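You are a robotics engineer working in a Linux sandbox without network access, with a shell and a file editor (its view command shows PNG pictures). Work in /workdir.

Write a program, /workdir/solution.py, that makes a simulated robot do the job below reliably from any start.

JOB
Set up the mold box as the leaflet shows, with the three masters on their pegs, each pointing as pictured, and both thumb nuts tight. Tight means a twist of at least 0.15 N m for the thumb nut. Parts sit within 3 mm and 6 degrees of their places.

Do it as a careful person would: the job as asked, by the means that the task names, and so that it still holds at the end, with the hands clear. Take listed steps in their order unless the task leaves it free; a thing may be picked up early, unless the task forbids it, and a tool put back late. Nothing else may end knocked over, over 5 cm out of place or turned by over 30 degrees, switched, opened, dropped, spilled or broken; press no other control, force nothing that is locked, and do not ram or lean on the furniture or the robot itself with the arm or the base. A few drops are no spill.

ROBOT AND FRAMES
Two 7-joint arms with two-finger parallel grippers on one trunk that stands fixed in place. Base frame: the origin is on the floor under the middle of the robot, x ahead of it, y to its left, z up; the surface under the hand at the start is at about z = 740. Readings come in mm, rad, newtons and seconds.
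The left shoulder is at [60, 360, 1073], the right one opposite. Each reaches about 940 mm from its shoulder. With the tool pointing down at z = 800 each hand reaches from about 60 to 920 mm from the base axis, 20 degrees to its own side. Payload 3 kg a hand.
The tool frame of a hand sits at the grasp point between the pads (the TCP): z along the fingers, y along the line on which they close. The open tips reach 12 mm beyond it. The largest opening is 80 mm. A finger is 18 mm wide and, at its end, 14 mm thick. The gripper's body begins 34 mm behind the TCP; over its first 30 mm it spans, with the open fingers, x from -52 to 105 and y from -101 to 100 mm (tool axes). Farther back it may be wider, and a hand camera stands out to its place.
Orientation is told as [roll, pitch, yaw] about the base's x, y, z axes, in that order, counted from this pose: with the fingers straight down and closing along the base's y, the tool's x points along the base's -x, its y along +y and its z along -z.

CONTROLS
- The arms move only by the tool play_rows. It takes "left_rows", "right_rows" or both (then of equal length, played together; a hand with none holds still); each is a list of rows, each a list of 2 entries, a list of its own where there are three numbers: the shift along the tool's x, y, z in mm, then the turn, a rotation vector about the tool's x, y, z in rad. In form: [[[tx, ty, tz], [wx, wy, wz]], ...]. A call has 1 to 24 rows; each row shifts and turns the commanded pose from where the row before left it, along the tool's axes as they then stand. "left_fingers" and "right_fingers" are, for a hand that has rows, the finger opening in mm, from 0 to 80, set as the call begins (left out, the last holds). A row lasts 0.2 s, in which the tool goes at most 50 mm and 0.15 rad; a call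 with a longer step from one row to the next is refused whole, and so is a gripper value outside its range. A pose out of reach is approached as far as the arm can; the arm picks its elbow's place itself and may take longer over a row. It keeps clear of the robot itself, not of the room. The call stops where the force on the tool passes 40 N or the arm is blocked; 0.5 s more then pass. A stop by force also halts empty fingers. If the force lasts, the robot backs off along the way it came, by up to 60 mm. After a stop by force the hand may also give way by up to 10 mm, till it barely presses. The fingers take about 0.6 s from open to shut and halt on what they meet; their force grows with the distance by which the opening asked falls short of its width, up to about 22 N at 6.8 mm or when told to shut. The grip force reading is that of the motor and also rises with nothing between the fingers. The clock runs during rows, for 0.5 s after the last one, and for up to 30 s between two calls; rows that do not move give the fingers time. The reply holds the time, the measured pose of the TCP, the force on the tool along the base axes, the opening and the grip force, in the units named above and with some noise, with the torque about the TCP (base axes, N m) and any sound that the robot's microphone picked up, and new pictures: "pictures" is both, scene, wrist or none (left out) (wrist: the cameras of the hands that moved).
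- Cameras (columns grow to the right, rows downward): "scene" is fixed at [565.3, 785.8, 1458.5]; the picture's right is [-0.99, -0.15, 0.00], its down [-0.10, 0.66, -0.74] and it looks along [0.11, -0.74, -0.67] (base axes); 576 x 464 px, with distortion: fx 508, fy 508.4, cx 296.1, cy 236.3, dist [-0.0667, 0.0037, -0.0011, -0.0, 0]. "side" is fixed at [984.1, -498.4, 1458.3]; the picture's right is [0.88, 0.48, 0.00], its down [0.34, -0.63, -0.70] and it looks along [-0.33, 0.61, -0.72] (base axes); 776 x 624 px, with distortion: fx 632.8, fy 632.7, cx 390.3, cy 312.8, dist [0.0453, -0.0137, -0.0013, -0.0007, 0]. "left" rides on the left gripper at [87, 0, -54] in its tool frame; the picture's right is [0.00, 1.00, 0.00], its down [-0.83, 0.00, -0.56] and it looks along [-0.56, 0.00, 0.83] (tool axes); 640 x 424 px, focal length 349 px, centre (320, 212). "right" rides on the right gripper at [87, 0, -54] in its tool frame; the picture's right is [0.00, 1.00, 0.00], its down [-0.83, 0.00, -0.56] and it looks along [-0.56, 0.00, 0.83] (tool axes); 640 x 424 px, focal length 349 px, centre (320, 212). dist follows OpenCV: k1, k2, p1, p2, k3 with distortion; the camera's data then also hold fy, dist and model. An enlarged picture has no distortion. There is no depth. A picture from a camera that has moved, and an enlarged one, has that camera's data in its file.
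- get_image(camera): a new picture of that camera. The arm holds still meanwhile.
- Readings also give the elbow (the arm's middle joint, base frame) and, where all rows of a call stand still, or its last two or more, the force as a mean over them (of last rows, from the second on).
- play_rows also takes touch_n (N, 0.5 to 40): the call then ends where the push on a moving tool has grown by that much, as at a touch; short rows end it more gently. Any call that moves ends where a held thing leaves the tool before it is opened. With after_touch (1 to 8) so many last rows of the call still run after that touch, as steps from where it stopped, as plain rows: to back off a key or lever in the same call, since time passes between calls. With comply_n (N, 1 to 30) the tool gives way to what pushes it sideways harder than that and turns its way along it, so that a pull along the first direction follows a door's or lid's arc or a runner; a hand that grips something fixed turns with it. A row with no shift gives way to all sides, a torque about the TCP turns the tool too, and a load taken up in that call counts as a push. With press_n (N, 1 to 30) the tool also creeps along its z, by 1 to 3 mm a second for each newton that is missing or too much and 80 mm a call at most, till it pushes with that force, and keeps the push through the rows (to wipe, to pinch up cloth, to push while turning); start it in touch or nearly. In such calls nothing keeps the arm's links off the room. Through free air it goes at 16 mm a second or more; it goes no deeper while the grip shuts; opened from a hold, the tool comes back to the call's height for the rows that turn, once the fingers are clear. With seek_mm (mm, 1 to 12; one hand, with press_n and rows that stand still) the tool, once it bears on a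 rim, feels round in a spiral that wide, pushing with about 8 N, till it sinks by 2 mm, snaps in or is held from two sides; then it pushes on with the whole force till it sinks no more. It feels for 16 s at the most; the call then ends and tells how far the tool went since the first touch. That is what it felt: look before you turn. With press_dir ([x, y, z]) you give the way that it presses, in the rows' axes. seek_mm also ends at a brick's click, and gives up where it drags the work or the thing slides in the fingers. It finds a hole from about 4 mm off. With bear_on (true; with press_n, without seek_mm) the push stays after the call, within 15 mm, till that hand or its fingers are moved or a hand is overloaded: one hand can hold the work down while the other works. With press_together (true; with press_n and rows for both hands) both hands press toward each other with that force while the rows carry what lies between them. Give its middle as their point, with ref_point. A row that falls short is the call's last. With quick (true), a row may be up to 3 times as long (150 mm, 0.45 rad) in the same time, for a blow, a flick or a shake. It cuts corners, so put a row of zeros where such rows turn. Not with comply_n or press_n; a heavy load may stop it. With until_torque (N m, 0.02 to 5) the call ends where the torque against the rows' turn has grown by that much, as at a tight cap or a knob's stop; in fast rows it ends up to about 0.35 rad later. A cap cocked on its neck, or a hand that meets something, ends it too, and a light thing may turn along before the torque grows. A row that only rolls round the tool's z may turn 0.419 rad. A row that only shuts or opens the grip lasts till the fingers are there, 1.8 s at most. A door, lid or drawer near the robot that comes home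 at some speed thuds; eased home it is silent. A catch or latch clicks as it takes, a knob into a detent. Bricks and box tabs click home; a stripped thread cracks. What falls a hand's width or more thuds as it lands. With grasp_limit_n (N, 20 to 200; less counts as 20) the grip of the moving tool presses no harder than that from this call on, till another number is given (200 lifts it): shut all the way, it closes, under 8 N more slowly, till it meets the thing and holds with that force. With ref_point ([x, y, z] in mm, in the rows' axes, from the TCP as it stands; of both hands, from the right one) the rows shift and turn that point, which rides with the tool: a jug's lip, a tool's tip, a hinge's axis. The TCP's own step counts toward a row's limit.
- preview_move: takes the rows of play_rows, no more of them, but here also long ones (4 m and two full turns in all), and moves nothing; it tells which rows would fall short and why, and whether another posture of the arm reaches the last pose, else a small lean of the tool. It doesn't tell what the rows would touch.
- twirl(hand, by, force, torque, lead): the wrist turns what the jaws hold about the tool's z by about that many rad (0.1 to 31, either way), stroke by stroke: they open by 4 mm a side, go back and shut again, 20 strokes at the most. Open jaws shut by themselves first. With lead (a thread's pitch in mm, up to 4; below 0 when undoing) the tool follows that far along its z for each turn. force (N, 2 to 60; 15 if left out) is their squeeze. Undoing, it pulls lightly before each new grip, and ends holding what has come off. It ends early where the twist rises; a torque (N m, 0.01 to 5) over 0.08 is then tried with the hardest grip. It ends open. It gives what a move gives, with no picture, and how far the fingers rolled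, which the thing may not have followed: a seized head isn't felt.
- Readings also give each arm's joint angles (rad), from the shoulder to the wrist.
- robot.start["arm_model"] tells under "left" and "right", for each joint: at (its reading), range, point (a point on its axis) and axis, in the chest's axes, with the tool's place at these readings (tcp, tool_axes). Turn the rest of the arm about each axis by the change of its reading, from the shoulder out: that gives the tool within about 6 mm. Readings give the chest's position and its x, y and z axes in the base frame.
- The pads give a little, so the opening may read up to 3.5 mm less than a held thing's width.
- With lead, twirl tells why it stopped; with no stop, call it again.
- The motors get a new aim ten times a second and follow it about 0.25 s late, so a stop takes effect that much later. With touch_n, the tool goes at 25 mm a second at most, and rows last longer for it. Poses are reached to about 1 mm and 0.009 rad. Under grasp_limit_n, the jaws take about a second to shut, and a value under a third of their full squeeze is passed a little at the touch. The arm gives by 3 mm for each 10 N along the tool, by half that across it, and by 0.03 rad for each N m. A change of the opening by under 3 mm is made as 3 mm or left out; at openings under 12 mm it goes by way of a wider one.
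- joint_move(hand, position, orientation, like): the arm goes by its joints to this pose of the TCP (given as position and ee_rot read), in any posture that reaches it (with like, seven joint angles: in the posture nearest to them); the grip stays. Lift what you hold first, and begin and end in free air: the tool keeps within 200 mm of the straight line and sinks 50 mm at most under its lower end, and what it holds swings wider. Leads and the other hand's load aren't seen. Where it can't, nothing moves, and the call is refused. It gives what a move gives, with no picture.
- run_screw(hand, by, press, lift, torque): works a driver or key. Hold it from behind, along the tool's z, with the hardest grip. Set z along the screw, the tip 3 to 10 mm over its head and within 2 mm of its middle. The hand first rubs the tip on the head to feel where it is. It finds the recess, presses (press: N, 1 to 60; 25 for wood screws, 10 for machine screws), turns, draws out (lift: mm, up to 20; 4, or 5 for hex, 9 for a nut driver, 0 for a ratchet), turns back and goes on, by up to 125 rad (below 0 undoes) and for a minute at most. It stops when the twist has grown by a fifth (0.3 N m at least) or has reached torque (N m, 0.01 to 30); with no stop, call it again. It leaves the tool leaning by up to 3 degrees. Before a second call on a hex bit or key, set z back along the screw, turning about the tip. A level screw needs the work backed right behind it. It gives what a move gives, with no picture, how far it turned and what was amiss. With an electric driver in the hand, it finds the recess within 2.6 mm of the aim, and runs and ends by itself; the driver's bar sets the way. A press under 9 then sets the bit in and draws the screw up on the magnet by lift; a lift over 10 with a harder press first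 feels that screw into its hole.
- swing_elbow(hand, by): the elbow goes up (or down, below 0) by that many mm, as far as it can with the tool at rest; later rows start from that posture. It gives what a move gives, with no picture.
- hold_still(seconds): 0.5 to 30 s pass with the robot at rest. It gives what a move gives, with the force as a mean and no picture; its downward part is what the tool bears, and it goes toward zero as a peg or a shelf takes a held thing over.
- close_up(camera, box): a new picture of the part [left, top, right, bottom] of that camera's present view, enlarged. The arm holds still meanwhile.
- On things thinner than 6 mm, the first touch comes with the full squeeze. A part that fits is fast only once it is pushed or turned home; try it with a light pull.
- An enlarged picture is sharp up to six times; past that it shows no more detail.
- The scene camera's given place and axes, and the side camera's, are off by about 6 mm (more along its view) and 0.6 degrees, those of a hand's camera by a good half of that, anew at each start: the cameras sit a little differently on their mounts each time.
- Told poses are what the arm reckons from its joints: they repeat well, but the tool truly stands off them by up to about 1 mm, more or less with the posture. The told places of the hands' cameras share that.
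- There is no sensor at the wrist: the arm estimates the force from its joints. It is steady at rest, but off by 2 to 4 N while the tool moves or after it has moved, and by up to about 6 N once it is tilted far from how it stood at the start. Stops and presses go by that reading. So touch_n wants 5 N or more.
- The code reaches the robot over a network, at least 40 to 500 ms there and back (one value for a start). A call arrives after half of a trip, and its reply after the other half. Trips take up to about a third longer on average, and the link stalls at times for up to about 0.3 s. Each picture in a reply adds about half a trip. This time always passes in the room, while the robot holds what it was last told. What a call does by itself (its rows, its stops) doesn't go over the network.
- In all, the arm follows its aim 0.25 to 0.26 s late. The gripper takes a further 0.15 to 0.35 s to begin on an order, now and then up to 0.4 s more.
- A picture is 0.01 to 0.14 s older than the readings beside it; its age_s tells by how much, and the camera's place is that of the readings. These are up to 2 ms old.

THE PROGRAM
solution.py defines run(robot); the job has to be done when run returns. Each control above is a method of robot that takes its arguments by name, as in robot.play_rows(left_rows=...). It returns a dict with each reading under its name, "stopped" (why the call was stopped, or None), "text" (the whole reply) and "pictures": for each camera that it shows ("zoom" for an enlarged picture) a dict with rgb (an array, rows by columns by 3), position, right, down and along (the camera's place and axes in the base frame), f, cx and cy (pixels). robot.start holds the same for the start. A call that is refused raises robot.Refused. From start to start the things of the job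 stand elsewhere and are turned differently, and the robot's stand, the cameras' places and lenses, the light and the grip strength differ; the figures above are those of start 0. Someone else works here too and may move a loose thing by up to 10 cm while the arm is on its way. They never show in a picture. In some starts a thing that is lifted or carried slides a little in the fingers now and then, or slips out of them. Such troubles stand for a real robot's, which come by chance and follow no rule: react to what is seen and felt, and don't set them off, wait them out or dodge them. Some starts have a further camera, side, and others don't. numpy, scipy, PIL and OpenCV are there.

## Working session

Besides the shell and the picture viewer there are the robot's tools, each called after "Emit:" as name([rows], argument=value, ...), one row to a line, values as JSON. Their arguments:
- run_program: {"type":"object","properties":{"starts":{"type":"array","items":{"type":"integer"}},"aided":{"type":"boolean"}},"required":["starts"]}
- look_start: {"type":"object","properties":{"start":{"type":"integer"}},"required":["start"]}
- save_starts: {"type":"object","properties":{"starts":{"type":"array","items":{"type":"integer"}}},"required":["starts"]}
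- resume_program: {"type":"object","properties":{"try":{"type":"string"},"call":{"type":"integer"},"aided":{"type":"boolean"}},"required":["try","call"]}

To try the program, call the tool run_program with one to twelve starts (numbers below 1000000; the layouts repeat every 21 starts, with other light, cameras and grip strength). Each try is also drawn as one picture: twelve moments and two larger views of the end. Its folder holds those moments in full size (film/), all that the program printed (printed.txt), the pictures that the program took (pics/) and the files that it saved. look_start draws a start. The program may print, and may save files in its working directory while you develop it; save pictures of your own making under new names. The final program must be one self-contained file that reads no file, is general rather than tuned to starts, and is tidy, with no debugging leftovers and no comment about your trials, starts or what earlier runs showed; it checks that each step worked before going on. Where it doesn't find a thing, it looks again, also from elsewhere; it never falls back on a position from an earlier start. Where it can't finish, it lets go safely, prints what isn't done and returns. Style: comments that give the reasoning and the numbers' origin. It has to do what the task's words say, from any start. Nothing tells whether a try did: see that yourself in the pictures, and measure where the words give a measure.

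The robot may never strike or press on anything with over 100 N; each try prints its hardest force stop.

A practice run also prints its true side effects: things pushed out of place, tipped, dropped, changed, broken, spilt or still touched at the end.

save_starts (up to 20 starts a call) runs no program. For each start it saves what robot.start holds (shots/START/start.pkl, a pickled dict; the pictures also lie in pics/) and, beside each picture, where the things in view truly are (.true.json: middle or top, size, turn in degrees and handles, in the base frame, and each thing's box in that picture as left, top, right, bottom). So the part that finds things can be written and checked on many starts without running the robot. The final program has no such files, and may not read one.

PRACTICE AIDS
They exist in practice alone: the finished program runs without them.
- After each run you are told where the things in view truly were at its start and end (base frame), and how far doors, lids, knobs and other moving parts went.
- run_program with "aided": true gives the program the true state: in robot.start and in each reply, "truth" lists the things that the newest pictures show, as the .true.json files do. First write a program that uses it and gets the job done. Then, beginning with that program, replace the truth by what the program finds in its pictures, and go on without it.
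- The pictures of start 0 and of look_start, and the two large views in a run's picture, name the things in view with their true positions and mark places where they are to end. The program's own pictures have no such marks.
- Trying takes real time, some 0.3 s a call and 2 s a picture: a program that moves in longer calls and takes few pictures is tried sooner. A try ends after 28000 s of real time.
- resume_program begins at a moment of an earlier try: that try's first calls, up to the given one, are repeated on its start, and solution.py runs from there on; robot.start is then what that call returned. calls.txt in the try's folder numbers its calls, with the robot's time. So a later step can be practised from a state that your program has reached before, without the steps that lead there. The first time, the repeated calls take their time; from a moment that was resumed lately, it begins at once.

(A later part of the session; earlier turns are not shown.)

```bash
cd /workdir && cat src/85_job.py
```

```text
# ---------------------------------------------------------------------------
# Taking, passing and setting down parts
# ---------------------------------------------------------------------------

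REGRIP = 8.0  # the cost of a grip that has to be changed before the part can be seated


class Handler(Looker):
    """Gets a part into a hand in a grip with which that hand can seat it."""

    socket_known = False

    def seat_costs(self, arm, relief, kind, seat):
        """What it costs this arm to seat the part from each of the kind's grips."""
        targets = [self.scene.base @ seat @ way for way in kind.alike]
        return seating_cost(arm, relief, kind, kind.grips, kind.widths, targets)[0]

    def choose(self, parts, seat, current=None):
        """The best grasp of one of the parts, with what it will cost to seat it from there."""
        kind, found = parts[0].kind, []
        reliefs = [self.relief(part) for part in parts]
        # Of the grips that need changing, those from the part's top or underside are easiest to pass on.
        changed = REGRIP + 2 * (kind not in WALLS) * (1 - np.abs(kind.grips[:, 2, 2]))
        later = [np.minimum(changed, self.seat_costs(arm, reliefs[0], kind, seat)) for arm in self.arms]
        for skews in (askew(kind)[:1], askew(kind)[1:]):
            if min((grasp.cost for grasp in found), default=np.inf) > 4:
                found += [grasp for part, relief in zip(parts, reliefs) for arm, costs in zip(self.arms, later)
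                          for grasp in grasps(arm, relief, part, kind.holds, skews, costs)]
        if not found:
            log(" rough")  #DBG
            found = [grasp for part, relief in zip(parts, reliefs) for arm in self.arms
                     for grasp in grasps(arm, relief, part, rough_holds(part))]
        if not found:
            self.scene.forget(parts[0])
            raise Trouble(f"the {kind.name} can't be gripped where it lies")
        found = sorted(found, key=lambda grasp: grasp.cost)[:60]
        if current is None:
            return found[0]
        return min(found, key=lambda g: g.cost + 2 * (g.arm is not current.arm) + apart(g.tool, current.tool)[1])

    def take(self, parts, seat):
        """Looks at one of the parts from two sides, grips and lifts it. Returns the arm."""
        grasp, views = self.choose(parts, seat), []
        for _ in range(4):
            arm, part = grasp.arm, grasp.part
            log(" grasp", part.kind.name, arm.name, "cost %.1f" % grasp.cost, "grip", fmt(grasp.grip @ pose(axes=DOWN)), "open %.0f" % grasp.opening)  #DBG
            if not views or views[-1].hand != arm.name:
                aside = 0.9 if arm.posture(grasp.tool)[1] < np.mean(arm.twist_range) else -0.9
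                views = [self.look_at(arm, part.middle, yaw_of(grasp.tool) + aside, 200, 80)]
            self.travel(arm, raised(grasp.tool, 65))
            views.append(arm.picture())
            self.locate(part, views[-3:])
            planned, grasp = grasp, self.choose([part], seat, grasp)
            if grasp.arm is arm and np.all(np.less(apart(grasp.tool, planned.tool), (20, 0.4))):
                self.grip(grasp)
                return arm
        raise Trouble(f"no steady plan to grip the {parts[0].kind.name}")

    def grip(self, grasp):
        arm, part, kind = grasp.arm, grasp.part, grasp.part.kind
        # The fingers come in along their own plane, as nearly from above as that is.
        closing = grasp.tool[:3, 1]
        near = shifted(grasp.tool, 18 * unit((0, 0, 1) - closing[2] * closing))
        self.check(arm, arm.move(raised(near, 45), fingers=grasp.opening) or arm.move(near, step=15))
        arm.creep(grasp.tool, touch_n=9)
        log("  at grasp", fmt(arm.at, grasp.tool))  #DBG
        self.scene.forget(part)
        try:
            if apart(arm.at, grasp.tool)[0] > 3.5:
                raise Trouble(f"the fingers met something on their way to the {kind.name}")
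            self.shut(arm, kind, grasp.tool @ inverse(grasp.grip), grasp.width)
        except Trouble:
            self.let_go(arm, grasp.opening)
            raise
        rise = 62 if upright_wall(part) else 25
        self.check(arm, arm.move(raised(arm.aim, 8), step=4) or arm.move(raised(arm.aim, rise - 8), step=12))

    def shut(self, arm, kind, place, width):
        """Closes the fingers on the part at this pose, and checks its width and its look."""
        arm.set_fingers(0)
        # The pads give: the opening reads up to 3.5 mm less than the width.
        if arm.opening < 2 or not -5 < arm.opening - width < 4:
            raise Trouble(f"the fingers missed the {kind.name}")
        # They draw the part to the middle, but leave it where it is along them.
        place = inverse(arm.at) @ place
        x, y, z = apply(place, kind.points).T
        y = y[(np.abs(x) < 10) & (z > -7) & (z < 14)]
        place[1, 3] -= (y.min() + y.max()) / 2 if len(y) else 0
        arm.load = Part(kind, place)
        self.track_load(arm, arm.picture(), fresh=True)

    def let_go(self, arm, opening):
        """Opens the fingers and draws the hand up out of the way."""
        arm.load = None
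        arm.set_fingers(opening)
        self.check(arm, arm.move(raised(arm.aim, 15), step=5) or arm.move(raised(arm.aim, 45), step=20))

    def find_socket(self, arm):
        """Shows the star's underside to the other hand's camera: only one of its five
        points lies square to the socket."""
        other, load = self.other(arm), arm.load
        point = np.array([560, 30 * arm.side, 940])
        camera = pose(axes=tool_axes(arm.side * math.pi / 2, -60 * DEG)) @ CAMERA_NOMINAL
        looker = shifted(camera, point - 260 * camera[:3, 2] - camera[:3, 3]) @ inverse(CAMERA_NOMINAL)
        for slope in (25, 10):
            facing = np.array([0, -arm.side * math.cos(slope * DEG), -math.sin(slope * DEG)])
            tools = np.array([pose(point, swing((0, 0, -1), facing) @ about_z(spin)) @ inverse(load.place)
                              for spin in np.arange(0, 360, 15) * DEG])
            self.travel(arm, tools[np.argmin(reach_cost(arm, tools) + 5 * tools[:, 2, 2])])
            self.travel(other, looker)
            view, fingers = other.close_up(point, 35), fingers_of(arm)
            result = fit(STAR, arm.at @ load.place, [view], stiffness(3, 3), (5, 2.5, 1.2, 0.7), fingers)
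            scores = [marking_strength(STAR, result.place @ t, [view], fingers) or 0 for t in STAR.looks[:5]]
            log("  socket", view.number, "%.2f" % result.support, fmt(result.place, arm.at @ load.place), np.round(scores, 2))  #DBG
            note("socket", view, kind="star", place=result.place @ STAR.looks[np.argmax(scores)])  #DBG
            self.park(other)
            if result.support > 0.5 and sorted(scores)[-2] < 0.85 * max(scores) - 0.02:
                load.place, self.socket_known = load.place @ STAR.looks[np.argmax(scores)], True
                return
        raise Trouble("the star's socket can't be made out")

    def free_spots(self, relief, radius):
        """Bare places on the table, well back from its edge; those handy for both arms come first."""
        spots = at_height(np.mgrid[self.scene.table_edge + 70:800:20, -450:500:20].reshape(2, -1).T, TABLE_Z)
        spots = spots[relief.under(spots, round(radius) + 28) == TABLE_Z]
        distances = np.linalg.norm(spots - (self.scene.base[:3, 3] + (620, -50, TABLE_Z)) / 2, axis=1)
        order = np.argsort(distances)[:60]
        return spots[order], distances[order] / 100

    def put_aside(self, arm, seat, reserved=()):
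        """Sets the part down on a free spot, turned so that it can be gripped for its seat.
        Returns whether this grip allows that."""
        kind, grip, relief = arm.load.kind, inverse(arm.load.place), self.relief()
        spots, costs = self.free_spots(Relief(self.scene.things() + list(reserved)), kind.radius)
        if not len(spots):
            return False
        yaws, foot = np.arange(0, 360, 20) * DEG, kind.corners[:, 2].min()
        places = np.array([pose(spot - (0, 0, foot), about_z(yaw)) for spot in spots for yaw in yaws])
        again = np.full(len(places), 2 * REGRIP)
        for second in self.arms:
            later = kind.costs + self.seat_costs(second, relief, kind, seat)
            for k in np.argsort(later)[:12]:
                again = np.minimum(again, later[k] + reach_cost(second, places @ kind.grips[k]))
        costs, options = np.repeat(costs, len(yaws)) + again, []
        # A part tipped by up to 30 degrees falls flat when it is let go; a wall stands if it is upright.
        for tip in (0,) if kind in WALLS else (0, -15, 15, -30, 30):
            tipped = pose(axes=turn(tip * DEG * grip[:3, 1]))
            tipped[2, 3] = foot - apply(tipped, kind.corners)[:, 2].min()
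            tools = places @ tipped @ grip
            now, openings = pose_cost(arm, relief, raised(tools, 1.5), np.full(len(tools), arm.opening), (14,))
            k = np.argmin(costs + now)
            options.append((costs[k] + now[k] + abs(tip) / 8, tools[k], openings[k], places[k]))
        cost, tool, opening, place = min(options, key=lambda option: option[0])
        log(" aside", kind.name, "cost %.1f" % cost, fmt(place))  #DBG
        if np.isfinite(cost):
            self.set_down(arm, tool, opening, 15)
            self.scene.loose.append(Part(kind, place))
        return np.isfinite(cost)

    def set_down(self, arm, tool, opening, doubt):
        """Lowers the hand by touch from `doubt` mm over this pose, and lets go."""
        self.travel(arm, raised(tool, doubt))
        stop = arm.creep(raised(tool, -3), touch_n=6)
        self.check(arm, stop if apart(arm.at, tool)[0] > doubt + 3 else None)
        self.let_go(arm, opening)

    def put_back(self, arm):
        """Lays down a part however it is held, to be looked for afresh."""
        kind = arm.load.kind
        log(" put back", kind.name)  #DBG
        spots = self.free_spots(self.relief(), kind.radius)[0]
        tools = np.array([pose(spot + (0, 0, 15), tool_axes(bearing(arm, spot))) for spot in spots])
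        costs = pose_cost(arm, self.relief(), tools, np.full(len(tools), arm.opening), (20,))[0]
        if not np.isfinite(costs).any():
            raise Trouble(f"there is no room to lay the {kind.name} down")
        tool = tools[np.argmax(np.isfinite(costs))]
        self.set_down(arm, tool, arm.opening + 20, 20 + 2 * kind.radius)
        self.scene.last_seen[kind] = tool[:3, 3]

    def hand_over(self, giver, seat):
        """Passes the part to the other hand, which turns it over or stands it up.
        Returns that arm, or None if this grip leaves it no room."""
        taker, kind, relief = self.other(giver), giver.load.kind, self.relief()
        grip = inverse(giver.load.place)
        # The taker seats it, or else holds it from its top so that it can be set down.
        costs = np.minimum(self.seat_costs(taker, relief, kind, seat),
                           np.where(kind.grips[:, 2, 2] < -0.7, REGRIP, np.inf)) + kind.costs
        options = []
        for cost, k in shared_grips(kind, grip, giver.opening + 1, costs, 12):
            extra, place = meeting(giver, taker, relief, kind, (grip, kind.grips[k]))
            options.append((cost + extra, k, place))
        cost, k, place = min(options, key=lambda option: option[0], default=(np.inf, None, None))
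        if not np.isfinite(cost):
            return None
        log(" hand over", kind.name, "cost %.1f" % cost, fmt(kind.grips[k] @ pose(axes=DOWN)), (place @ grip)[:3, 2].round(2), (place @ kind.grips[k])[:3, 2].round(2))  #DBG
        self.travel(giver, place @ grip)
        self.track_load(giver, giver.picture())
        place = giver.at @ giver.load.place
        try:
            self.travel(taker, place @ kind.grips[k] @ pose((0, 0, -130)), kind.widths[k] + 14)
            self.check(taker, taker.move(place @ kind.grips[k] @ pose((0, 0, -40)), step=15))
            # The two arms' reckonings differ by a millimetre or two.
            view = taker.picture()
            result = fit(kind, place, [view], stiffness(1.5, 1), (3, 1.5, 0.8), fingers_of(giver))
            log("  offered", view.number, "%.2f" % result.support, fmt(result.place, place))  #DBG
            note("offer", view, kind=kind.name, place=result.place)  #DBG
            place = result.place if result.support > 0.6 else place
            self.check(taker, taker.creep(place @ kind.grips[k], touch_n=10))
            taker.set_fingers(0)
            log("  taken", taker.opening, kind.widths[k], fmt(taker.at, place @ kind.grips[k]), taker.force)  #DBG
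            if taker.opening < 2 or not -5 < taker.opening - kind.widths[k] < 4:
                raise Trouble(f"the {taker.name} hand missed the {kind.name}")
        except Trouble:
            self.withdraw(taker, kind.widths[k] + 14)
            raise
        self.withdraw(giver, giver.opening + 13)
        self.shut(taker, kind, place, kind.widths[k])
        return taker

    def withdraw(self, arm, opening):
        """Opens the fingers, backs straight out and leaves the middle to the other hand."""
        arm.load = None
        arm.set_fingers(opening)
        arm.move(arm.aim @ pose((0, 0, -30)), step=6)
        arm.move(arm.aim @ pose((0, 0, -100)), step=20)
        self.park(arm)
```

```bash
cd /workdir && cat src/05_dbg.py src/10_geom.py src/20_arm.py
```

```text
import pickle, time, traceback  #DBG
def log(*a):  #DBG
    with open('log.txt', 'a') as fh: print(f'[{CLOCK[0]:.0f}]', *a, file=fh)  #DBG
CLOCK = [0]; SEEN = []  #DBG
def said(reply):  #DBG
    keys = ('clock', 'left_', 'right_', 'chest', 'left joints allow', 'right joints allow')  #DBG
    return ' | '.join(l for l in reply['text'].splitlines() if l.strip() and not l.startswith(keys))[:330]  #DBG
def keep(view, reply):  #DBG
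    view.truth = reply.get('truth'); view.number = len(SEEN); SEEN.append(1)  #DBG
    d = {k: v for k, v in view.__dict__.items() if k not in ('rgb', 'cache')}  #DBG
    d['png'] = cv2.imencode('.jpg', view.rgb.astype(np.uint8), [1, 97, cv2.IMWRITE_JPEG_SAMPLING_FACTOR, cv2.IMWRITE_JPEG_SAMPLING_FACTOR_444])[1]  #DBG
    with open('views.pkl', 'ab') as fh: pickle.dump(d, fh)  #DBG
    return view  #DBG
def note(tag, view, **kw):  #DBG
    with open('notes.pkl', 'ab') as fh: pickle.dump(dict(tag=tag, number=view.number, **kw), fh)  #DBG
def fmt(p, ref=None):  #DBG
    d = difference(p, np.eye(4) if ref is None else ref)  #DBG
    return '(%.1f %.1f %.1f | %.1f %.1f %.1f)' % (*d[:3], *(d[3:] / DEG))  #DBG
def versus(kind, place, view):  #DBG
    c = apply(place, kind.middle if kind is not BASE else (0, 0, 23.5))  #DBG
    T = [t for t in view.truth or [] if getattr(kind, 'name', 'base') in t['name']]  #DBG
    if not T: return ''  #DBG
    t = min(T, key=lambda t: np.linalg.norm(c - t['centre']))  #DBG
    return 'true-est %s dyaw %.0f tilt %s' % ((t['centre'] - c).round(1).tolist(), wrap(t['yaw'] * DEG - heading(place)) / DEG, t['tilt'])  #DBG
def score(robot):  #DBG
    T = robot.get_image(camera='scene').get('truth')  #DBG
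    if not T: return  #DBG
    B = [t for t in T if 'base' in t['name']]  #DBG
    if not B: return log('SCORE no base')  #DBG
    back = inverse(pose((*B[0]['centre'][:2], BASE_TOP), about_z(B[0]['yaw'] * DEG))); bad = []; n = 0  #DBG
    want = {'heart': (34, 0, 8, 0, 360), 'star': (0, 0, 8, 0, 72), 'drop': (34, 2.2, 8, 0, 360), 'short': (56, 0, 16, 90, 180), 'long': (0, 36, 16, 0, 180), 'clamp': (75, 0, 42.5, 90, 180), 'thumb': (75, 0, 56.5, 0, 1)}  #DBG
    for t in T:  #DBG
        w = want.get(t['name'].split()[0])  #DBG
        if w:  #DBG
            n += 1; c = np.abs(apply(back, t['centre'])); a = wrap(t['yaw'] - B[0]['yaw'] - w[3], w[4])  #DBG
            if np.abs(c[:2] - w[:2]).max() > 2.6 or abs(c[2] - w[2]) > 1.1 or abs(a) > 5 or t['tilt'] > 3: bad.append((t['name'], (c - w[:3]).round(1).tolist(), a, t['tilt']))  #DBG
    log('SCORE', 'BAD' if bad else 'ok', n, bad)  #DBG
import collections
import copy
import math

import cv2
import numpy as np
from scipy.linalg import block_diag
from scipy.optimize import least_squares
from scipy.spatial.transform import Rotation

# ---------------------------------------------------------------------------
# Rigid motions. Poses are 4x4 matrices; lengths are mm, angles rad.
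# ---------------------------------------------------------------------------

DEG = math.pi / 180
TABLE_Z = 740.0
DOWN = np.diag([-1.0, 1.0, -1.0])  # the tool's axes at roll = pitch = yaw = 0


def turn(vector):
    return cv2.Rodrigues(np.asarray(vector, float))[0]


def turn_of(matrix):
    return Rotation.from_matrix(matrix).as_rotvec()


def about_z(angle):
    c, s = math.cos(angle), math.sin(angle)
    return np.array([[c, -s, 0], [s, c, 0], [0, 0, 1.0]])


def pose(position=(0, 0, 0), axes=None):
    out = np.eye(4)
    out[:3, 3] = position
    if axes is not None:
        out[:3, :3] = axes
    return out


def inverse(p):
    return pose(-p[:3, :3].T @ p[:3, 3], p[:3, :3].T)


def apply(p, points):
    return np.asarray(points, float) @ p[:3, :3].T + p[:3, 3]


def shifted(p, by):
    """The pose, or each of an array of them, moved along the base's axes."""
    return pose(by) @ p


def raised(p, by):
    return shifted(p, (0, 0, by))


def unit(v):
    v = np.asarray(v, float)
    return v / np.maximum(np.linalg.norm(v, axis=-1, keepdims=True), 1e-12)


def wrap(angle, period=2 * math.pi):
    return (angle + period / 2) % period - period / 2


def heading(p):
    return math.atan2(p[1, 0], p[0, 0])


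def tilt(p):
    """Angle between the pose's z and straight up."""
    return math.acos(np.clip(p[2, 2], -1, 1))


def swing(a, b):
    """The smallest rotation that takes the direction a to b."""
    axis = np.cross(a, b)
    if np.linalg.norm(axis) < 1e-9 and np.dot(a, b) < 0:
        return turn(math.pi * unit(np.cross(a, (0.6, 0.8, 0.01))))
    return turn(unit(axis) * math.atan2(np.linalg.norm(axis), np.dot(a, b)))


def apart(a, b):
    """Distance and angle between two poses."""
    return (np.linalg.norm(a[:3, 3] - b[:3, 3]),
            np.linalg.norm(turn_of(a[:3, :3].T @ b[:3, :3])))


def tool_axes(yaw, lean=0.0):
    """Fingers down; a positive lean about the closing line lifts the camera."""
    return about_z(yaw) @ DOWN @ turn((0, lean, 0))


# ---------------------------------------------------------------------------
# The arms
# ---------------------------------------------------------------------------

# Link lengths, from the joint points in robot.start["arm_model"].
UPPER_ARM, FOREARM, WRIST_OFFSET, WRIST_TO_TCP = 326.6, 392.8, 88.0, 207.0
FOREARM_KINK = math.atan2(82.5, 384.0)  # joint 5's axis against the elbow-wrist line
FULL_STRETCH = UPPER_ARM + FOREARM
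# Where a hand camera is meant to sit on its tool (the brief's figures).
CAMERA_NOMINAL = pose((87, 0, -54), np.array(
    [[0, 1, 0], [-0.8269, 0, -0.5623], [-0.5623, 0, 0.8269]]).T)


class Trouble(Exception):
    """A step didn't work; the caller looks again and retries, or gives up."""


class View:
    """A picture with its pinhole camera, and the hand's state if it rides on one."""

    def __init__(self, picture, arm):
        self.rgb = np.asarray(picture["rgb"], np.float32)
        self.f, self.centre = picture["f"], np.array([picture["cx"], picture["cy"]])
        self.tool = told_camera(picture) @ inverse(arm.told_mount)
        self.camera = self.tool @ arm.mount
        self.opening, self.hand, self.table = arm.opening, arm.name, arm.table
        self.size = np.array(self.rgb.shape[1::-1])
        self.cache = {}

    def project(self, points):
        """Pixels (whole numbers are pixel centres) and depths of base-frame points."""
        local = apply(inverse(self.camera), points)
        depth = local[..., 2]
        pixels = self.f * local[..., :2] / np.maximum(depth, 1.0)[..., None]
        return pixels + self.centre - 0.5, depth

    def rays(self, pixels):
        xy = (np.asarray(pixels, float) + 0.5 - self.centre) / self.f
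        return unit(np.concatenate([xy, np.ones_like(xy[..., :1])], -1) @ self.camera[:3, :3].T)

    def on_level(self, pixels, z):
        rays, eye = self.rays(pixels), self.camera[:3, 3]
        return eye + rays * ((z - eye[2]) / np.minimum(rays[..., 2:], -1e-3))

    def shows(self, pixels, margin=0):
        return np.all((pixels >= margin) & (pixels <= self.size - 1 - margin), -1)


def told_camera(picture):
    axes = np.array([picture["right"], picture["down"], picture["along"]], float).T
    u, _, vt = np.linalg.svd(axes)
    return pose(picture["position"], u @ vt)


class Arm:
    """Moves one hand to absolute poses and takes its camera's pictures."""

    def __init__(self, robot, name):
        self.robot, self.name = robot, name
        start = robot.start
        model = start["arm_model"][name]
        self.shoulder = np.array(start["chest position"]) + model["point"][0]
        # The left arm counts its last joint with the tool's yaw, the right against it.
        self.twist_sign = math.copysign(1, model["axis"][6][2])
        self.twist_range = sorted(self.twist_sign * q for q in model["range"][6])
        self.side = 1 if name == "left" else -1
        self.read(start)
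        self.aim = self.at.copy()
        picture = start["pictures"][name]
        self.lens = picture["f"], np.array(np.shape(picture["rgb"])[1::-1])
        self.told_mount = inverse(self.at) @ told_camera(picture)
        self.mount = self.told_mount.copy()
        self.table = None  # the table's colour as this hand's camera has it
        self.load = None  # the part in the fingers, its pose in the tool's frame

    def read(self, reply):
        axes = Rotation.from_euler("xyz", reply[self.name + "_ee_rot"]).as_matrix() @ DOWN
        self.at = pose(reply[self.name + "_position"], axes)
        self.opening = reply[self.name + "_gripper_width"]
        self.force = np.array(reply[self.name + "_force"], float)
        self.torque = np.array(reply[self.name + "_wrist_torque"], float)
        self.twist = self.twist_sign * reply[self.name + "_joint angles"][6]
        self.reply = reply
        CLOCK[0] = reply["clock"]  #DBG

    def posture(self, tools):
        """For tool poses: mm of stretch to spare, and the last joint's twist.

        The elbow is taken to stand in the upright plane through shoulder and
        wrist, which is how the arm carries it over this table.
        """
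        tools = np.asarray(tools)
        x, z = tools[..., :3, 0], tools[..., :3, 2]
        behind = tools[..., :3, 3] - WRIST_TO_TCP * z - self.shoulder
        fore = unit(behind * (1, 1, 0))
        for _ in range(6):
            out = unit(fore - z * np.sum(fore * z, -1, keepdims=True))
            wrist = behind - WRIST_OFFSET * out
            span = np.linalg.norm(wrist, axis=-1)
            bend = np.arccos(np.clip((span ** 2 + FOREARM ** 2 - UPPER_ARM ** 2)
                                     / (2 * span * FOREARM), -1, 1))
            slope = (np.arcsin(wrist[..., 2] / span) - bend - FOREARM_KINK)[..., None]
            fore = unit(wrist * (1, 1, 0)) * np.cos(slope) + np.sin(slope) * (0, 0, 1)
        twist = np.arctan2(np.sum(np.cross(out, x) * z, -1), -np.sum(out * x, -1))
        middle = np.mean(self.twist_range)
        return FULL_STRETCH - span, middle + wrap(twist - middle)

    def slack(self, tools):
        """Stretch to spare (mm) and twist to spare (rad); both positive where it reaches."""
        spare, twist = self.posture(tools)
        return spare, np.minimum(twist - self.twist_range[0], self.twist_range[1] - twist)

    def path(self, start, goal, step):
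        """Poses on the straight way, turning the way round that the last joint allows."""
        leans = [turn_of(swing((0, 0, -1), p[:3, 2])) for p in (start, goal)]
        yaws = [heading(turn(-lean) @ p[:3, :3] @ DOWN) for lean, p in zip(leans, (start, goal))]
        bearings = [math.atan2(*(p[:2, 3] - self.shoulder[:2])[::-1]) for p in (start, goal)]
        twists = self.posture([start, goal])[1]
        rough = twists[1] - twists[0] + bearings[1] - bearings[0]
        spin = rough + wrap(yaws[1] - yaws[0] - rough)
        shift = goal[:3, 3] - start[:3, 3]
        # A row may turn 0.15 rad at most.
        count = max(1, math.ceil(np.linalg.norm(shift) / step),
                    math.ceil(math.hypot(spin, np.linalg.norm(leans[1] - leans[0])) / 0.125))
        return [pose(start[:3, 3] + k * shift,
                     turn(leans[0] + k * (leans[1] - leans[0])) @ tool_axes(yaws[0] + k * spin))
                for k in np.arange(1, count + 1) / count]

    def play(self, poses, fingers=None, **options):
        """Runs through the poses; returns why the arm stopped early, or None."""
        if fingers is not None:
            options[self.name + "_fingers"] = float(np.clip(fingers, 0, 80))
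        for first in range(0, len(poses), 24):
            rows, last = [], self.aim
            for p in poses[first:first + 24]:
                change = inverse(last) @ p
                rows.append(np.round([change[:3, 3], turn_of(change[:3, :3])], 6).tolist())
                last = p
            try:
                self.read(self.robot.play_rows(**{self.name + "_rows": rows}, **options))
            except self.robot.Refused as refusal:
                raise Trouble(f"a move was refused: {refusal}") from refusal
            self.aim = last
            if self.reply["stopped"] or options.keys() & {"press_n"}: log("   <", self.name, said(self.reply))  #DBG
            distance, angle = apart(self.at, self.aim)
            # Rows count from the commanded pose. It is kept while the arm follows it
            # within its 1 mm and 0.009 rad; else the robot has put it where the tool is.
            if self.reply["stopped"] or distance > 3.5 or angle > 0.035 or "press_n" in options:
                self.aim = self.at.copy()
            if self.reply["stopped"]:
                return self.reply["stopped"]
        return None

    def move(self, *goals, step=45.0, fingers=None, **options):
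        poses, last = [], self.aim
        for goal in goals:
            poses += self.path(last, goal, step)
            last = goal
        return self.play(poses, fingers, **options)

    def creep(self, goal, step=10.0, **options):
        """A short move that allows for the lag of half a millimetre that friction leaves."""
        return self.move(goal @ inverse(self.at) @ self.aim, step=step, **options)

    def roll(self, angle, step, **options):
        """Turns the tool about its own z; pointing down, a positive angle is clockwise."""
        count = max(1, math.ceil(abs(angle) / step))
        return self.play([self.aim @ pose(axes=about_z(angle * (k + 1) / count)) for k in range(count)], **options)

    def press(self, force, rows=3, **options):
        """Pushes straight down with this force, however the tool leans."""
        return self.play([self.aim] * rows, press_n=force, press_dir=(-self.aim[2, :3]).tolist(), **options)

    def set_fingers(self, opening):
        # The gripper may take 0.75 s to begin and 0.6 s to travel; the call adds 0.5 s.
        self.play([self.aim] * 4, opening)

    def picture(self):
        reply = self.robot.get_image(camera=self.name)
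        return keep(View(reply["pictures"][self.name], self), reply)  #DBG
        return View(reply["pictures"][self.name], self)

    def close_up(self, point, radius):
        """An enlarged picture of what lies within the radius of the point."""
        x, y, depth = apply(inverse(self.at @ self.mount), point)
        f, size = self.lens
        # It gains detail up to six times.
        half = size * np.clip(f * radius / depth / size[1], 1 / 12, 1 / 2)
        middle = np.clip(f * np.array([x, y]) / depth + size / 2, half, size - half)
        reply = self.robot.close_up(camera=self.name, box=[int(v) for v in (*(middle - half), *(middle + half))])
        return keep(View(reply["pictures"]["zoom"], self), reply)  #DBG
        return View(reply["pictures"]["zoom"], self)
```

```bash
cd /workdir && cat src/70_plan.py
```

```text
# ---------------------------------------------------------------------------
# Planning: what the hand would touch, and which grips work at both ends
# ---------------------------------------------------------------------------


# The hand as boxes in the tool's frame, from the brief and from the other hand's pictures:
# ranges of x, |y| and z, and 1 where y counts from half the opening.
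HAND_BOXES = np.array([
    (-9, 9, 0, 14.2, -13, 12, 1), (-10, 10, 7, 20, -21, -13, 1), (-10.5, 10.5, 11, 26, -33, -21, 1),  # finger
    (-20, 20, 0, 101, -65, -33, 0), (-30, 30, 0, 101, -100, -65, 0),  # body
    (-52, -28, 0, 17, -80, -45, 0),  # plug
    (74, 110, 0, 15, -80, -47, 0), (30, 74, 0, 8, -80, -68, 0),  # camera and its stalk
    (-55, 55, 0, 55, -135, -100, 0), (-90, 90, 0, 90, -200, -135, 0)], np.float32)  # wrist


def hand_points():
    """Points on the boxes' fronts for shut fingers, and the side to which opening moves each."""
    points, sides = [], []
    for x0, x1, y0, y1, _, z, finger in HAND_BOXES:
        gap = 4 if z > 0 else 6 if z > -50 else 15 if z > -90 else 30
        xs, ys = (np.linspace(a, b, 1 + math.ceil((b - a) / gap)) for a, b in ((x0, x1), (y0, y1)))
        for side in (1, -1):
            points += [(x, side * y, z) for x in xs for y in ys]
            sides += [side * finger] * (len(xs) * len(ys))
    return np.array(points, np.float32), np.array(sides, np.float32)


HAND, HAND_SIDES = hand_points()


def hand_at(tool, opening):
    return apply(tool, HAND + np.outer(HAND_SIDES, (0, opening / 2, 0)))


def hand_gap(tools, openings, points):
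    """For each tool pose, how near its hand comes to any of the points."""
    tools = np.reshape(tools, (-1, 4, 4)).astype(np.float32)
    x, y, z = np.moveaxis((points.astype(np.float32) - tools[:, None, :3, 3]) @ tools[:, :3, :3], -1, 0)
    gaps = []
    for x0, x1, y0, y1, z0, z1, finger in HAND_BOXES:
        out = np.abs(y) - finger * np.reshape(openings, (-1, 1)).astype(np.float32) / 2
        gaps.append(np.max([x0 - x, x - x1, y0 - out, out - y1, z0 - z, z - z1], 0).min(1))
    return np.min(gaps, 0)


class Relief:
    """The height of whatever stands at each square millimetre of the work area."""

    def __init__(self, things):
        self.heights = np.full((AREA_HIGH - AREA_LOW).astype(int), TABLE_Z, np.float32)
        slabs = []
        for shape, place in things:
            if shape is LEAFLET:
                slabs += [apply(place, at_height(rectangle(-211, 211, v, 200), 5 + (v + 4) * 1.73))
                          for v in range(-2, 150, 4)]
            elif not isinstance(shape, Kind):
                slabs += [apply(place, prism.corners) for prism in shape.prisms]
        layers = [(slab[:, 2].max(), slab) for slab in slabs]
        for shape, place in things:
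            if isinstance(shape, Kind):
                # A part may lie aslant, so it is drawn as contours 2 mm apart.
                points = apply(place, shape.points)
                layers += [(z, points[points[:, 2] > z - 2.1])
                           for z in np.arange(points[:, 2].max(), points[:, 2].min(), -2)]
        for z, points in sorted(layers, key=lambda layer: layer[0]):
            fill(self.heights, (points[:, :2] - AREA_LOW)[:, ::-1], float(z))
        self.widened = {}

    def under(self, points, margin):
        """The greatest height within `margin` mm of each point."""
        if margin not in self.widened:
            disc = cv2.getStructuringElement(cv2.MORPH_ELLIPSE, (2 * margin + 1,) * 2)
            self.widened[margin] = cv2.dilate(self.heights, disc)
        cells = np.clip(points[..., :2] - AREA_LOW + 0.5, 0, AREA_HIGH - AREA_LOW - 1).astype(int)
        return self.widened[margin][cells[..., 0], cells[..., 1]]

    def headroom(self, tools, openings, margin, load=None):
        """For each tool pose, how far hand and load could sink before they touch."""
        tools = np.reshape(tools, (-1, 4, 4)).astype(np.float32)
        points, sides = HAND, HAND_SIDES
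        if load is not None:
            points, sides = np.r_[points, load], np.r_[sides, np.zeros(len(load))]
        spread = np.reshape(openings, (-1, 1, 1)) / 2 * sides[:, None] * tools[:, None, :3, 1]
        points = points @ tools[:, :3, :3].transpose(0, 2, 1) + tools[:, None, :3, 3] + spread
        return np.min(points[..., 2] - self.under(points, margin), 1)


def at_rest(kind, result, views, relief, others):
    """The fit made to agree with what the part lies on.

    Nearly level over one flat top, it lies flat on that. Else it has at least to touch
    something, and a pose that floats or is sunk in loses support.
    """
    place = result.place
    axis = np.argmax(np.abs(place[2, :3]))
    up = place[:3, axis] * np.sign(place[2, axis])
    if kind in WALLS and axis == 2:
        return result  # upright, it is in a slot
    middle = apply(place, kind.middle)
    flat = pose(middle, swing(up, (0, 0, 1))) @ shifted(place, -middle)
    points = apply(flat, kind.points)
    ground = relief.under(points, 0)
    if up[2] > math.cos(14 * DEG) and np.ptp(ground) < 1 and (axis == 2 or kind in WALLS + (BAR,)):
        flat = raised(flat, ground.max() - points[:, 2].min())
        level = carried_over(stiffness((3, 3, 0.3), (0.05, 0.05, 8)), pose(axes=flat[:3, :3]))
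        return fit(kind, flat, views, level, (2, 1), others)
    points = apply(place, kind.points)
    sunk = np.percentile(relief.under(points, 0) - points[:, 2], 90)
    afloat = np.min(points[:, 2] - relief.under(points, 2))
    return Fit(raised(place, np.clip(sunk, 0, 2)),
               result.support - 0.04 * np.clip(max(sunk, afloat) - 1.5, 0, 5), result.detail, result.count)


def reach_cost(arm, tools):
    """Infinite out of reach; it rises near full stretch and the wrist's stops, and across the body."""
    stretch, twist = arm.slack(tools)
    across = np.maximum(0, -arm.side * tools[..., 1, 3] - 50)
    cost = np.maximum(0, 35 - stretch) / 25 + np.maximum(0, 0.7 - twist) * 2 + across / 150
    return np.where((stretch > 8) & (twist > 0.1), cost, np.inf)


def pose_cost(arm, relief, tools, widths, spares):
    """The cost of having the hand at each pose round a part, and the opening to use.

    The fingers get the first of the `spares` (mm beyond the part's width) that has room.
    """
    cost = reach_cost(arm, tools) + np.where(tools[:, 2, 2] < -0.6, 0, np.inf)
    best, openings = np.full(len(tools), np.inf), np.zeros(len(tools))
    some = np.flatnonzero(np.isfinite(cost))
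    some = some[relief.headroom(tools[some], widths[some], 1) > -0.5] if len(some) else some
    for k, spare in enumerate(spares if len(some) else ()):
        # Under 12 mm the gripper would go by way of a wider opening.
        opening = np.clip(widths[some] + spare, 13, 80)
        tight, easy = (relief.headroom(tools[some], opening, margin) for margin in (1, 4))
        # The arm yields 3 mm to 10 N, so half a millimetre too deep is only a light touch.
        here = cost[some] + 0.4 * k + np.select([easy > 2.5, easy > 0.9, tight > 0.9, tight > -0.5],
                                                [0, 0.4, 1.5, 3], np.inf)
        openings[some] = np.where(here < best[some], opening, openings[some])
        best[some] = np.minimum(best[some], here)
    return best, openings


def seating_cost(arm, relief, kind, grips, widths, targets):
    """For each grip: the least cost of setting the part at a target, which one, and the opening."""
    # A nut is started by turning it about the tool's axis, so that has to be the nut's.
    apt = (grips[:, 2, 2] < -math.cos(4 * DEG)) | (kind is not NUT)
    costs, openings = np.full((2, len(targets), len(grips)), np.inf)
    for k, target in enumerate(targets if apt.any() else ()):
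        costs[k, apt], openings[k, apt] = pose_cost(arm, relief, target @ grips[apt], widths[apt], (12, 7))
        if kind is NUT:  # the wrist needs room for that half turn
            costs[k, apt] += np.maximum(0, arm.twist_range[0] + 3.5 - arm.posture(target @ grips[apt])[1])
    which, every = np.argmin(costs, 0), np.arange(len(grips))
    return costs[which, every], which, openings[which, every]


def askew(kind):
    """Turns away from a true grip, with their cost, that bring a far part within reach.

    The closing pads draw the part into line: a bar swings round on the table, and
    a wall tips in its slot, which allows it about 6 degrees.
    """
    rolls = (0, -5, 5, -10, 10) if kind in WALLS else (0, -7, 7, -15, 15)
    yaws = (0, -15, 15, -30, 30) if kind is BAR else (0, -10, 10, -20, 20) if kind in MASTERS else (0,)
    return [(roll * DEG, yaw * DEG, 1.5 * bool(roll or yaw) + abs(roll) / 8 + abs(yaw) / 20)
            for roll in rolls for yaw in yaws]


Grasp = collections.namedtuple("Grasp", "cost arm part grip width tool opening")


def grasps(arm, relief, part, holds, skews=((0, 0, 0),), later=0.0):
    """The ways in which the arm can take the part by these holds; `later` is what each will cost after."""
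    (grips, widths, own_costs), found = holds, []
    for roll, yaw, extra in skews:
        tools = part.place @ grips
        # A wall tips about its foot, another part about the middle of the fingertips.
        pivots = apply(part.place, grips[:, :3, 3] * (1, 1, 0)) if upright_wall(part) else tools[:, :3] @ (0, 0, 9, 1)
        rolls = Rotation.from_rotvec(roll * unit(np.cross(tools[:, :3, 1], (0, 0, 1)))).as_matrix()
        changes = about_z(yaw) @ rolls
        tools[:, :3, 3] = pivots + np.einsum("kij,kj->ki", changes, tools[:, :3, 3] - pivots)
        tools[:, :3, :3] = changes @ tools[:, :3, :3]
        costs, openings = pose_cost(arm, relief, tools, widths / math.cos(yaw) + 30 * math.tan(abs(yaw)), (20, 13, 8))
        costs += own_costs + later + extra
        found += [Grasp(costs[k], arm, part, grips[k], widths[k], tools[k], openings[k])
                  for k in np.flatnonzero(np.isfinite(costs))]
    return found


def rough_holds(part):
    """Holds from above at any angle, for a fallen part that none of its own fits where it lies.
    They only serve to get it out into the open; the narrowest and deepest are the steadiest."""
    kind, length = part.kind, np.ptp(part.kind.corners[:, 0])
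    centres = apply(part.place, [kind.middle + (k * length, 0, 0)
                                 for k in ((0, -0.2, 0.2, -0.4, 0.4) if length > 50 else (0,))])
    ways = [(inverse(part.place) @ pose(centre + (0, 0, up), tool_axes(yaw * DEG, lean * DEG)), up / 8 + abs(lean) / 24)
            for centre in centres for up in range(0, 25, 4) for yaw in range(0, 360, 12) for lean in (0, 20, -20, -40)]
    grips, costs = (np.array(column) for column in zip(*ways))
    deep = [np.any((np.abs(x) < 6) & (z < 7)) for x, _, z in (apply(inverse(grip), kind.points).T for grip in grips)]
    grips, widths, costs = kind.centred(grips[deep], costs[deep])
    free = (widths > 4.5) & (widths < 62) & (hand_gap(grips, widths + 4, kind.points) > 1)
    return grips[free], widths[free], (costs + widths / 6)[free]


def viewpoint(arm, relief, point, yaw, distance, opening=80, load=None):
    """A tool pose, as near to this yaw and distance as can be, whose camera looks at the point."""
    tools, costs = [], []
    for off in np.arange(-180, 180, 15) * DEG:
        for lean in np.arange(-36, 25, 12) * DEG:
            axes = tool_axes(yaw + off, lean)
            camera = pose(axes=axes) @ CAMERA_NOMINAL
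            for farther in (0, 40, 90, 160, 260):
                tools.append(pose(point - (distance + farther) * camera[:3, 2] - camera[:3, 3], axes))
                costs.append(2 * abs(off) + 2 * abs(lean) + farther / 60)
    tools = np.array(tools)
    costs = costs + reach_cost(arm, tools)
    # Nearer than 330 mm to the trunk's axis the arm is in its own way.
    costs[tools[:, 0, 3] < 330] = np.inf
    for k in np.argsort(costs):
        if np.isfinite(costs[k]) and relief.headroom(tools[k], opening, 8, load)[0] > 20:
            return tools[k]
    return None


def shared_grips(kind, grip, width, costs, count):
    """Of the kind's grips with finite costs, the cheapest that a second hand can take
    while a first has this one: their indices, and their costs with the room counted in."""
    first = [hand_at(grip @ pose((0, 0, -back)), width + spare) for back, spare in ((0, 0), (0, 12), (20, 12))]
    obstacles, found = np.concatenate(first + [kind.points[::2]]), []
    order = np.argsort(costs)[:np.sum(np.isfinite(costs))]
    for some in np.array_split(order, 1 + len(order) // 60):
        gaps = hand_gap(kind.grips[some], kind.widths[some], first[0]) if len(some) else []
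        for k, gap in zip(some, gaps):
            if gap > 2.5:
                coming = np.array([kind.grips[k] @ pose((0, 0, -back)) for back in (0, 20, 45)])
                gap = min(gap, hand_gap(coming, kind.widths[k] + 14, obstacles).min())
                if gap > 2.5:
                    found.append((costs[k] + 6 / gap, k))
        if len(found) >= count:
            break
    return sorted(found)[:count]


def meeting(giver, taker, relief, kind, grips):
    """The cost and pose of the best way to hold the part in the air between the two hands,
    each of which comes from its own side and not from below."""
    places = np.tile(np.eye(4), (len(ATTITUDES), 1, 1))
    places[:, :3, :3], places[:, :3, 3] = ATTITUDES, (560, 0, 930) - ATTITUDES @ kind.middle
    costs = 0
    for arm, grip in zip((giver, taker), grips):
        tools = places @ grip
        ahead, outward, up = tools[:, 0, 2], arm.side * tools[:, 1, 2], tools[:, 2, 2]
        costs = costs + reach_cost(arm, tools) + 2 * outward + 3 * up + 2 * np.maximum(0, -ahead)
        costs[(up > 0.15) | (outward > 0.3)] = np.inf
    for k in np.argsort(costs)[:20]:
        if relief.headroom(places[k] @ np.array(grips), 60, 10, None).min() > 10:
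            return costs[k], places[k]
    return np.inf, None


def dragged(base, stud, way, length):
    """The base's poses, 4 mm apart, as the stud at this x is pulled along a line.

    It swings in behind the stud: friction acts as on a mass with a radius of gyration of 65 mm."""
    poses = []
    for _ in range(round(length / 4)):
        lever = stud * base[:3, 0]
        point = base[:3, 3] + lever + 4 * way
        axes = about_z(4 * np.cross(lever, way)[2] / (65 ** 2 + stud ** 2)) @ base[:3, :3]
        base = pose(point - stud * axes[:, 0], axes)
        poses.append(base)
    return np.array(poses)
```

```bash
cd /workdir && cat src/80_work.py
```

```text
# ---------------------------------------------------------------------------
# Moving about and looking
# ---------------------------------------------------------------------------


def yaw_of(tool):
    return heading(tool[:3, :3] @ DOWN)


def bearing(arm, point):
    return math.atan2(*(point[:2] - arm.shoulder[:2])[::-1])


def load_points(arm):
    return arm.load and apply(arm.load.place, arm.load.kind.points[::3])


def fingers_of(arm):
    return [(Shape(finger_prisms(arm.opening), 30), arm.at)]


class Looker:
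    """Moves the hands clear of all that is known, and keeps that knowledge up to date."""

    def __init__(self, robot):
        self.robot, self.scene = robot, None
        self.arms = [Arm(robot, "left"), Arm(robot, "right")]

    def other(self, arm):
        return self.arms[arm is self.arms[0]]

    def nearest_arm(self, point):
        return min(self.arms, key=lambda arm: np.linalg.norm(point - arm.shoulder))

    def relief(self, without=None):
        return Relief(self.scene.things(without) if self.scene else [])

    def check(self, arm, stop):
        """Raises Trouble if a move was stopped or the fingers have shut on nothing."""
        if arm.load and arm.opening < 2:
            self.lose(arm)
        if stop:
            raise Trouble(f"the {arm.name} arm stopped: {stop}")

    def lose(self, arm):
        load, arm.load = arm.load, None
        self.scene.last_seen[load.kind] = apply(arm.at, load.middle) * (1, 1, 0) + (0, 0, BASE_TOP)
        raise Trouble(f"the {load.kind.name} slipped out of the fingers")

    def travel(self, arm, goal, fingers=None):
        """Goes straight to the goal if there is room, else up, across and down."""
        relief, ends = self.relief(), [arm.aim, goal]
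        while True:
            way = np.array(ends[:1] + arm.path(*ends, 7))
            room = relief.headroom(way, max(arm.opening, fingers or 0), 10, load_points(arm)).min()
            level = min(end[2, 3] for end in ends) + 10
            if room > 12 or level > 1100:
                break
            ends = [raised(end, max(0, level - end[2, 3])) for end in ends]
        poses, last = [], arm.aim
        for end, step in zip(ends + [goal], (20, 20 if arm.load else 45, 20)):
            if apart(last, end) > (0, 1e-3):
                poses += arm.path(last, end, step) + [end]  # the pause keeps the corner sharp
                last = end
        self.check(arm, arm.play(poses, fingers))

    def use(self, arm):
        """Takes the other hand out of this one's way."""
        self.park(self.other(arm))

    def park(self, arm):
        home = pose((380, 400 * arm.side, 1070), tool_axes(0))
        if apart(arm.at, home)[0] > 20:
            self.travel(arm, home)

    def look_at(self, arm, point, yaw, distance, fingers=None):
        """A picture with the point in its middle."""
        self.use(arm)
        tool = viewpoint(arm, self.relief(), point, yaw, distance, load=load_points(arm))
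        if tool is None:
            raise Trouble(f"the {arm.name} arm has no view of {np.round(point)}")
        self.travel(arm, tool, fingers)
        return arm.picture()

    def overview(self, arm, shift=0):
        """Four pictures from 340 mm up, which cover this arm's half of the table."""
        self.use(arm)
        views = []
        for x, y, lean in ((520, 330, 0.15), (680, 330, 0), (680, 100, 0), (520, 100, 0.15)):
            self.travel(arm, pose((x - shift, arm.side * (y + 2 * shift), 1080), tool_axes(0, lean)))
            views.append(arm.picture())
        return views

    def survey(self):
        """Finds the base, calibrates the cameras on it, and finds all the rest."""
        views = []
        for arm in self.arms:
            own = self.overview(arm)
            arm.table = commonest_colour(own)
            for view in own:
                view.table = arm.table
            views += own
        base = find_base(views)
        close = [self.look_at(arm, base[:3, 3], bearing(arm, base[:3, 3]) + off, 250)
                 for arm in self.arms[::-1] for off in (-0.9, 0.9)]
        base = calibrate(self.arms, views + close, base)
        log("base", fmt(base), versus(BASE, base, close[-1]), [fmt(a.mount, a.told_mount) for a in self.arms])  #DBG
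        self.scene = Scene(views, base)
        self.scene.update(views, FAMILIES[:4])
        log("loose", [p.kind.name[:7] for p in self.scene.loose])  #DBG

    def read_leaflet(self):
        """The masters' seats, from a close view of the leaflet's drawing."""
        drawing = self.scene.leaflet @ DRAWING
        point, facing = drawing[:3, 3], math.atan2(-drawing[1, 2], -drawing[0, 2])
        near = self.nearest_arm(point)
        for arm, off, distance in ((near, 0, 260), (self.other(near), 0, 300), (near, 0.4, 200), (near, -0.4, 200)):
            try:
                self.look_at(arm, point, facing + off, distance)
                return read_drawing(arm.close_up(point, 60), self.scene.leaflet)
            except Trouble as trouble:
                print(f"Looking again: {trouble}")
        self.survey()
        raise Trouble("the leaflet can't be read")

    def track_base(self, arm, view):
        """Refits the base in this view. Its height is left a little free, as the arm's
        own reckoning is off by up to a millimetre in a way that changes with its posture."""
        scene, box = self.scene, self.scene.box()
        others = [(part.kind, part.place) for part in scene.loose]
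        others += [(arm.load.kind, view.tool @ arm.load.place)] if arm.load else []

        def refit(start):
            flat = pose((*start[:2, 3], BASE_TOP), about_z(heading(start)))
            return fit(box, start, [view], stiffness((4, 4, 1), (0.2, 0.2, 2)), (5, 2, 1, 0.6), others, flat)

        result = refit(scene.base)
        if result.support < 0.87:
            wider = max((refit(scene.base @ way) for way in ROUND_ABOUT), key=lambda result: result.support)
            log("  base wider %.2f -> %.2f" % (result.support, wider.support))  #DBG
            result = wider if wider.support > result.support + 0.05 else result
        log("  base", view.number, "%.2f/%d" % (result.support, result.count), fmt(result.place, scene.base), versus(BASE, result.place, view))  #DBG
        note("base", view, place=result.place)  #DBG
        if result.support < 0.68 or result.count < 40:
            scene.base_lost = True
            raise Trouble("the base is not where it was")
        scene.base = result.place

    def find_base_again(self, arm):
        """Finds a base that has been moved; it is taken to have turned by less than a quarter."""
        scene, old = self.scene, self.scene.base
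        views = [self.look_at(arm, old[:3, 3], bearing(arm, old[:3, 3]) + off, 380) for off in (-0.9, 0, 0.9)]
        within = (np.linalg.norm(GRID - old[:2, 3], axis=2) < 260) & (GRID[..., 0] > scene.table_edge)
        new = find_base(views, scene.box(), within)
        scene.base = min((new, new @ HALF_TURN), key=lambda place: apart(place, old)[1])
        log("  base again", fmt(scene.base, old))  #DBG
        try:
            for view in views:
                self.track_base(arm, view)
        except Trouble:
            scene.base = old
            raise
        scene.base_lost = False

    def track_load(self, arm, view, fresh=False):
        """Refits the held part in this view.

        One camera hardly tells nearer from higher. But a part just gripped is still at its
        old height, and later it can only slide down and swing between the pads.
        """
        load, others = arm.load, self.scene.things()
        # A frame at the TCP with y along the closing line and z as nearly down as can be.
        plumb = pose(axes=turn((0, math.atan2(-view.tool[2, 0], -view.tool[2, 2]), 0)))

        def refit(start, mm, degrees, reaches):
            prior = carried_over(stiffness(mm, degrees), inverse(plumb) @ start)
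            return fit(load.kind, view.tool @ start, [view], prior, reaches, others)

        if fresh:
            result = refit(load.place, (1.2, 0.7, 0.4), (2, 2, 5), (2.5, 1.2, 0.7))
        else:
            result = refit(load.place, (0.2, 0.3, 1), (0.7, 1.5, 0.7), (2, 1, 0.7))
        if result.score < 0.9:
            if fresh:
                slips = [pose((x, 0, 0), about_z(a * DEG)) for x in (0, -4, 4) for a in (0, -14, 14)]
            else:
                slips = [pose((0, 0, z), turn((0, a * DEG, 0))) for z in (0, 3, 7) for a in range(-40, 41, 8)]
            wider = max((refit(plumb @ slip @ inverse(plumb) @ load.place, (1.5, 0.7, 2), (3, 5, 5), (4, 2, 1, 0.7))
                         for slip in slips), key=lambda result: result.score)
            log("  wider %.2f -> %.2f" % (result.score, wider.score))  #DBG
            result = wider if wider.score > result.score + 0.12 else result
        place = inverse(view.tool) @ result.place
        log("  load", view.number, "%.2f %.2f/%d" % (result.support, result.detail, result.count), fmt(place, load.place), "w", arm.opening, versus(load.kind, result.place, view))  #DBG
        note("load", view, kind=load.kind.name, place=result.place)  #DBG
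        if result.support < 0.4:
            raise Trouble(f"the {load.kind.name} isn't in the fingers as it should be")
        load.place = place

    def locate(self, part, views):
        """Refits a loose part in close views."""
        kind = part.kind
        result = identify([kind], part.middle, views, self.scene.things(part), part.place)[1]
        log("  locate", kind.name, [v.number for v in views], "%.2f %.2f/%d" % (result.support, result.detail, result.count), fmt(result.place), versus(kind, result.place, views[-1]))  #DBG
        for v in views: note("locate", v, kind=kind.name, place=result.place)  #DBG
        if result.support < 0.65:
            self.scene.forget(part)
            raise Trouble(f"the {kind.name} is not where it was")
        # The star's socket is taken to be where it was before.
        part.place = min((result.place @ t for t in kind.looks[:max(1, len(kind.looks) // 2)]),
                         key=lambda place: apart(place, part.place)[1])

    def search(self, kind):
        """Looks for a missing part: round where it was last seen, then over the whole table."""
        family = [kinds for kinds in FAMILIES if kind in kinds]
        point = self.scene.last_seen.pop(kind, None)
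        if point is not None:
            arm = self.nearest_arm(point)
            self.scene.update([self.look_at(arm, point, bearing(arm, point) + off, 330, 80)
                               for off in (-0.9, 0, 0.9)], family)
        for shift in (0, 40):
            if not self.scene.lying(kind):
                self.scene.update([view for arm in self.arms for view in self.overview(arm, shift)], family)
        if not self.scene.lying(kind):
            raise Trouble(f"no {kind.name} can be found")
```

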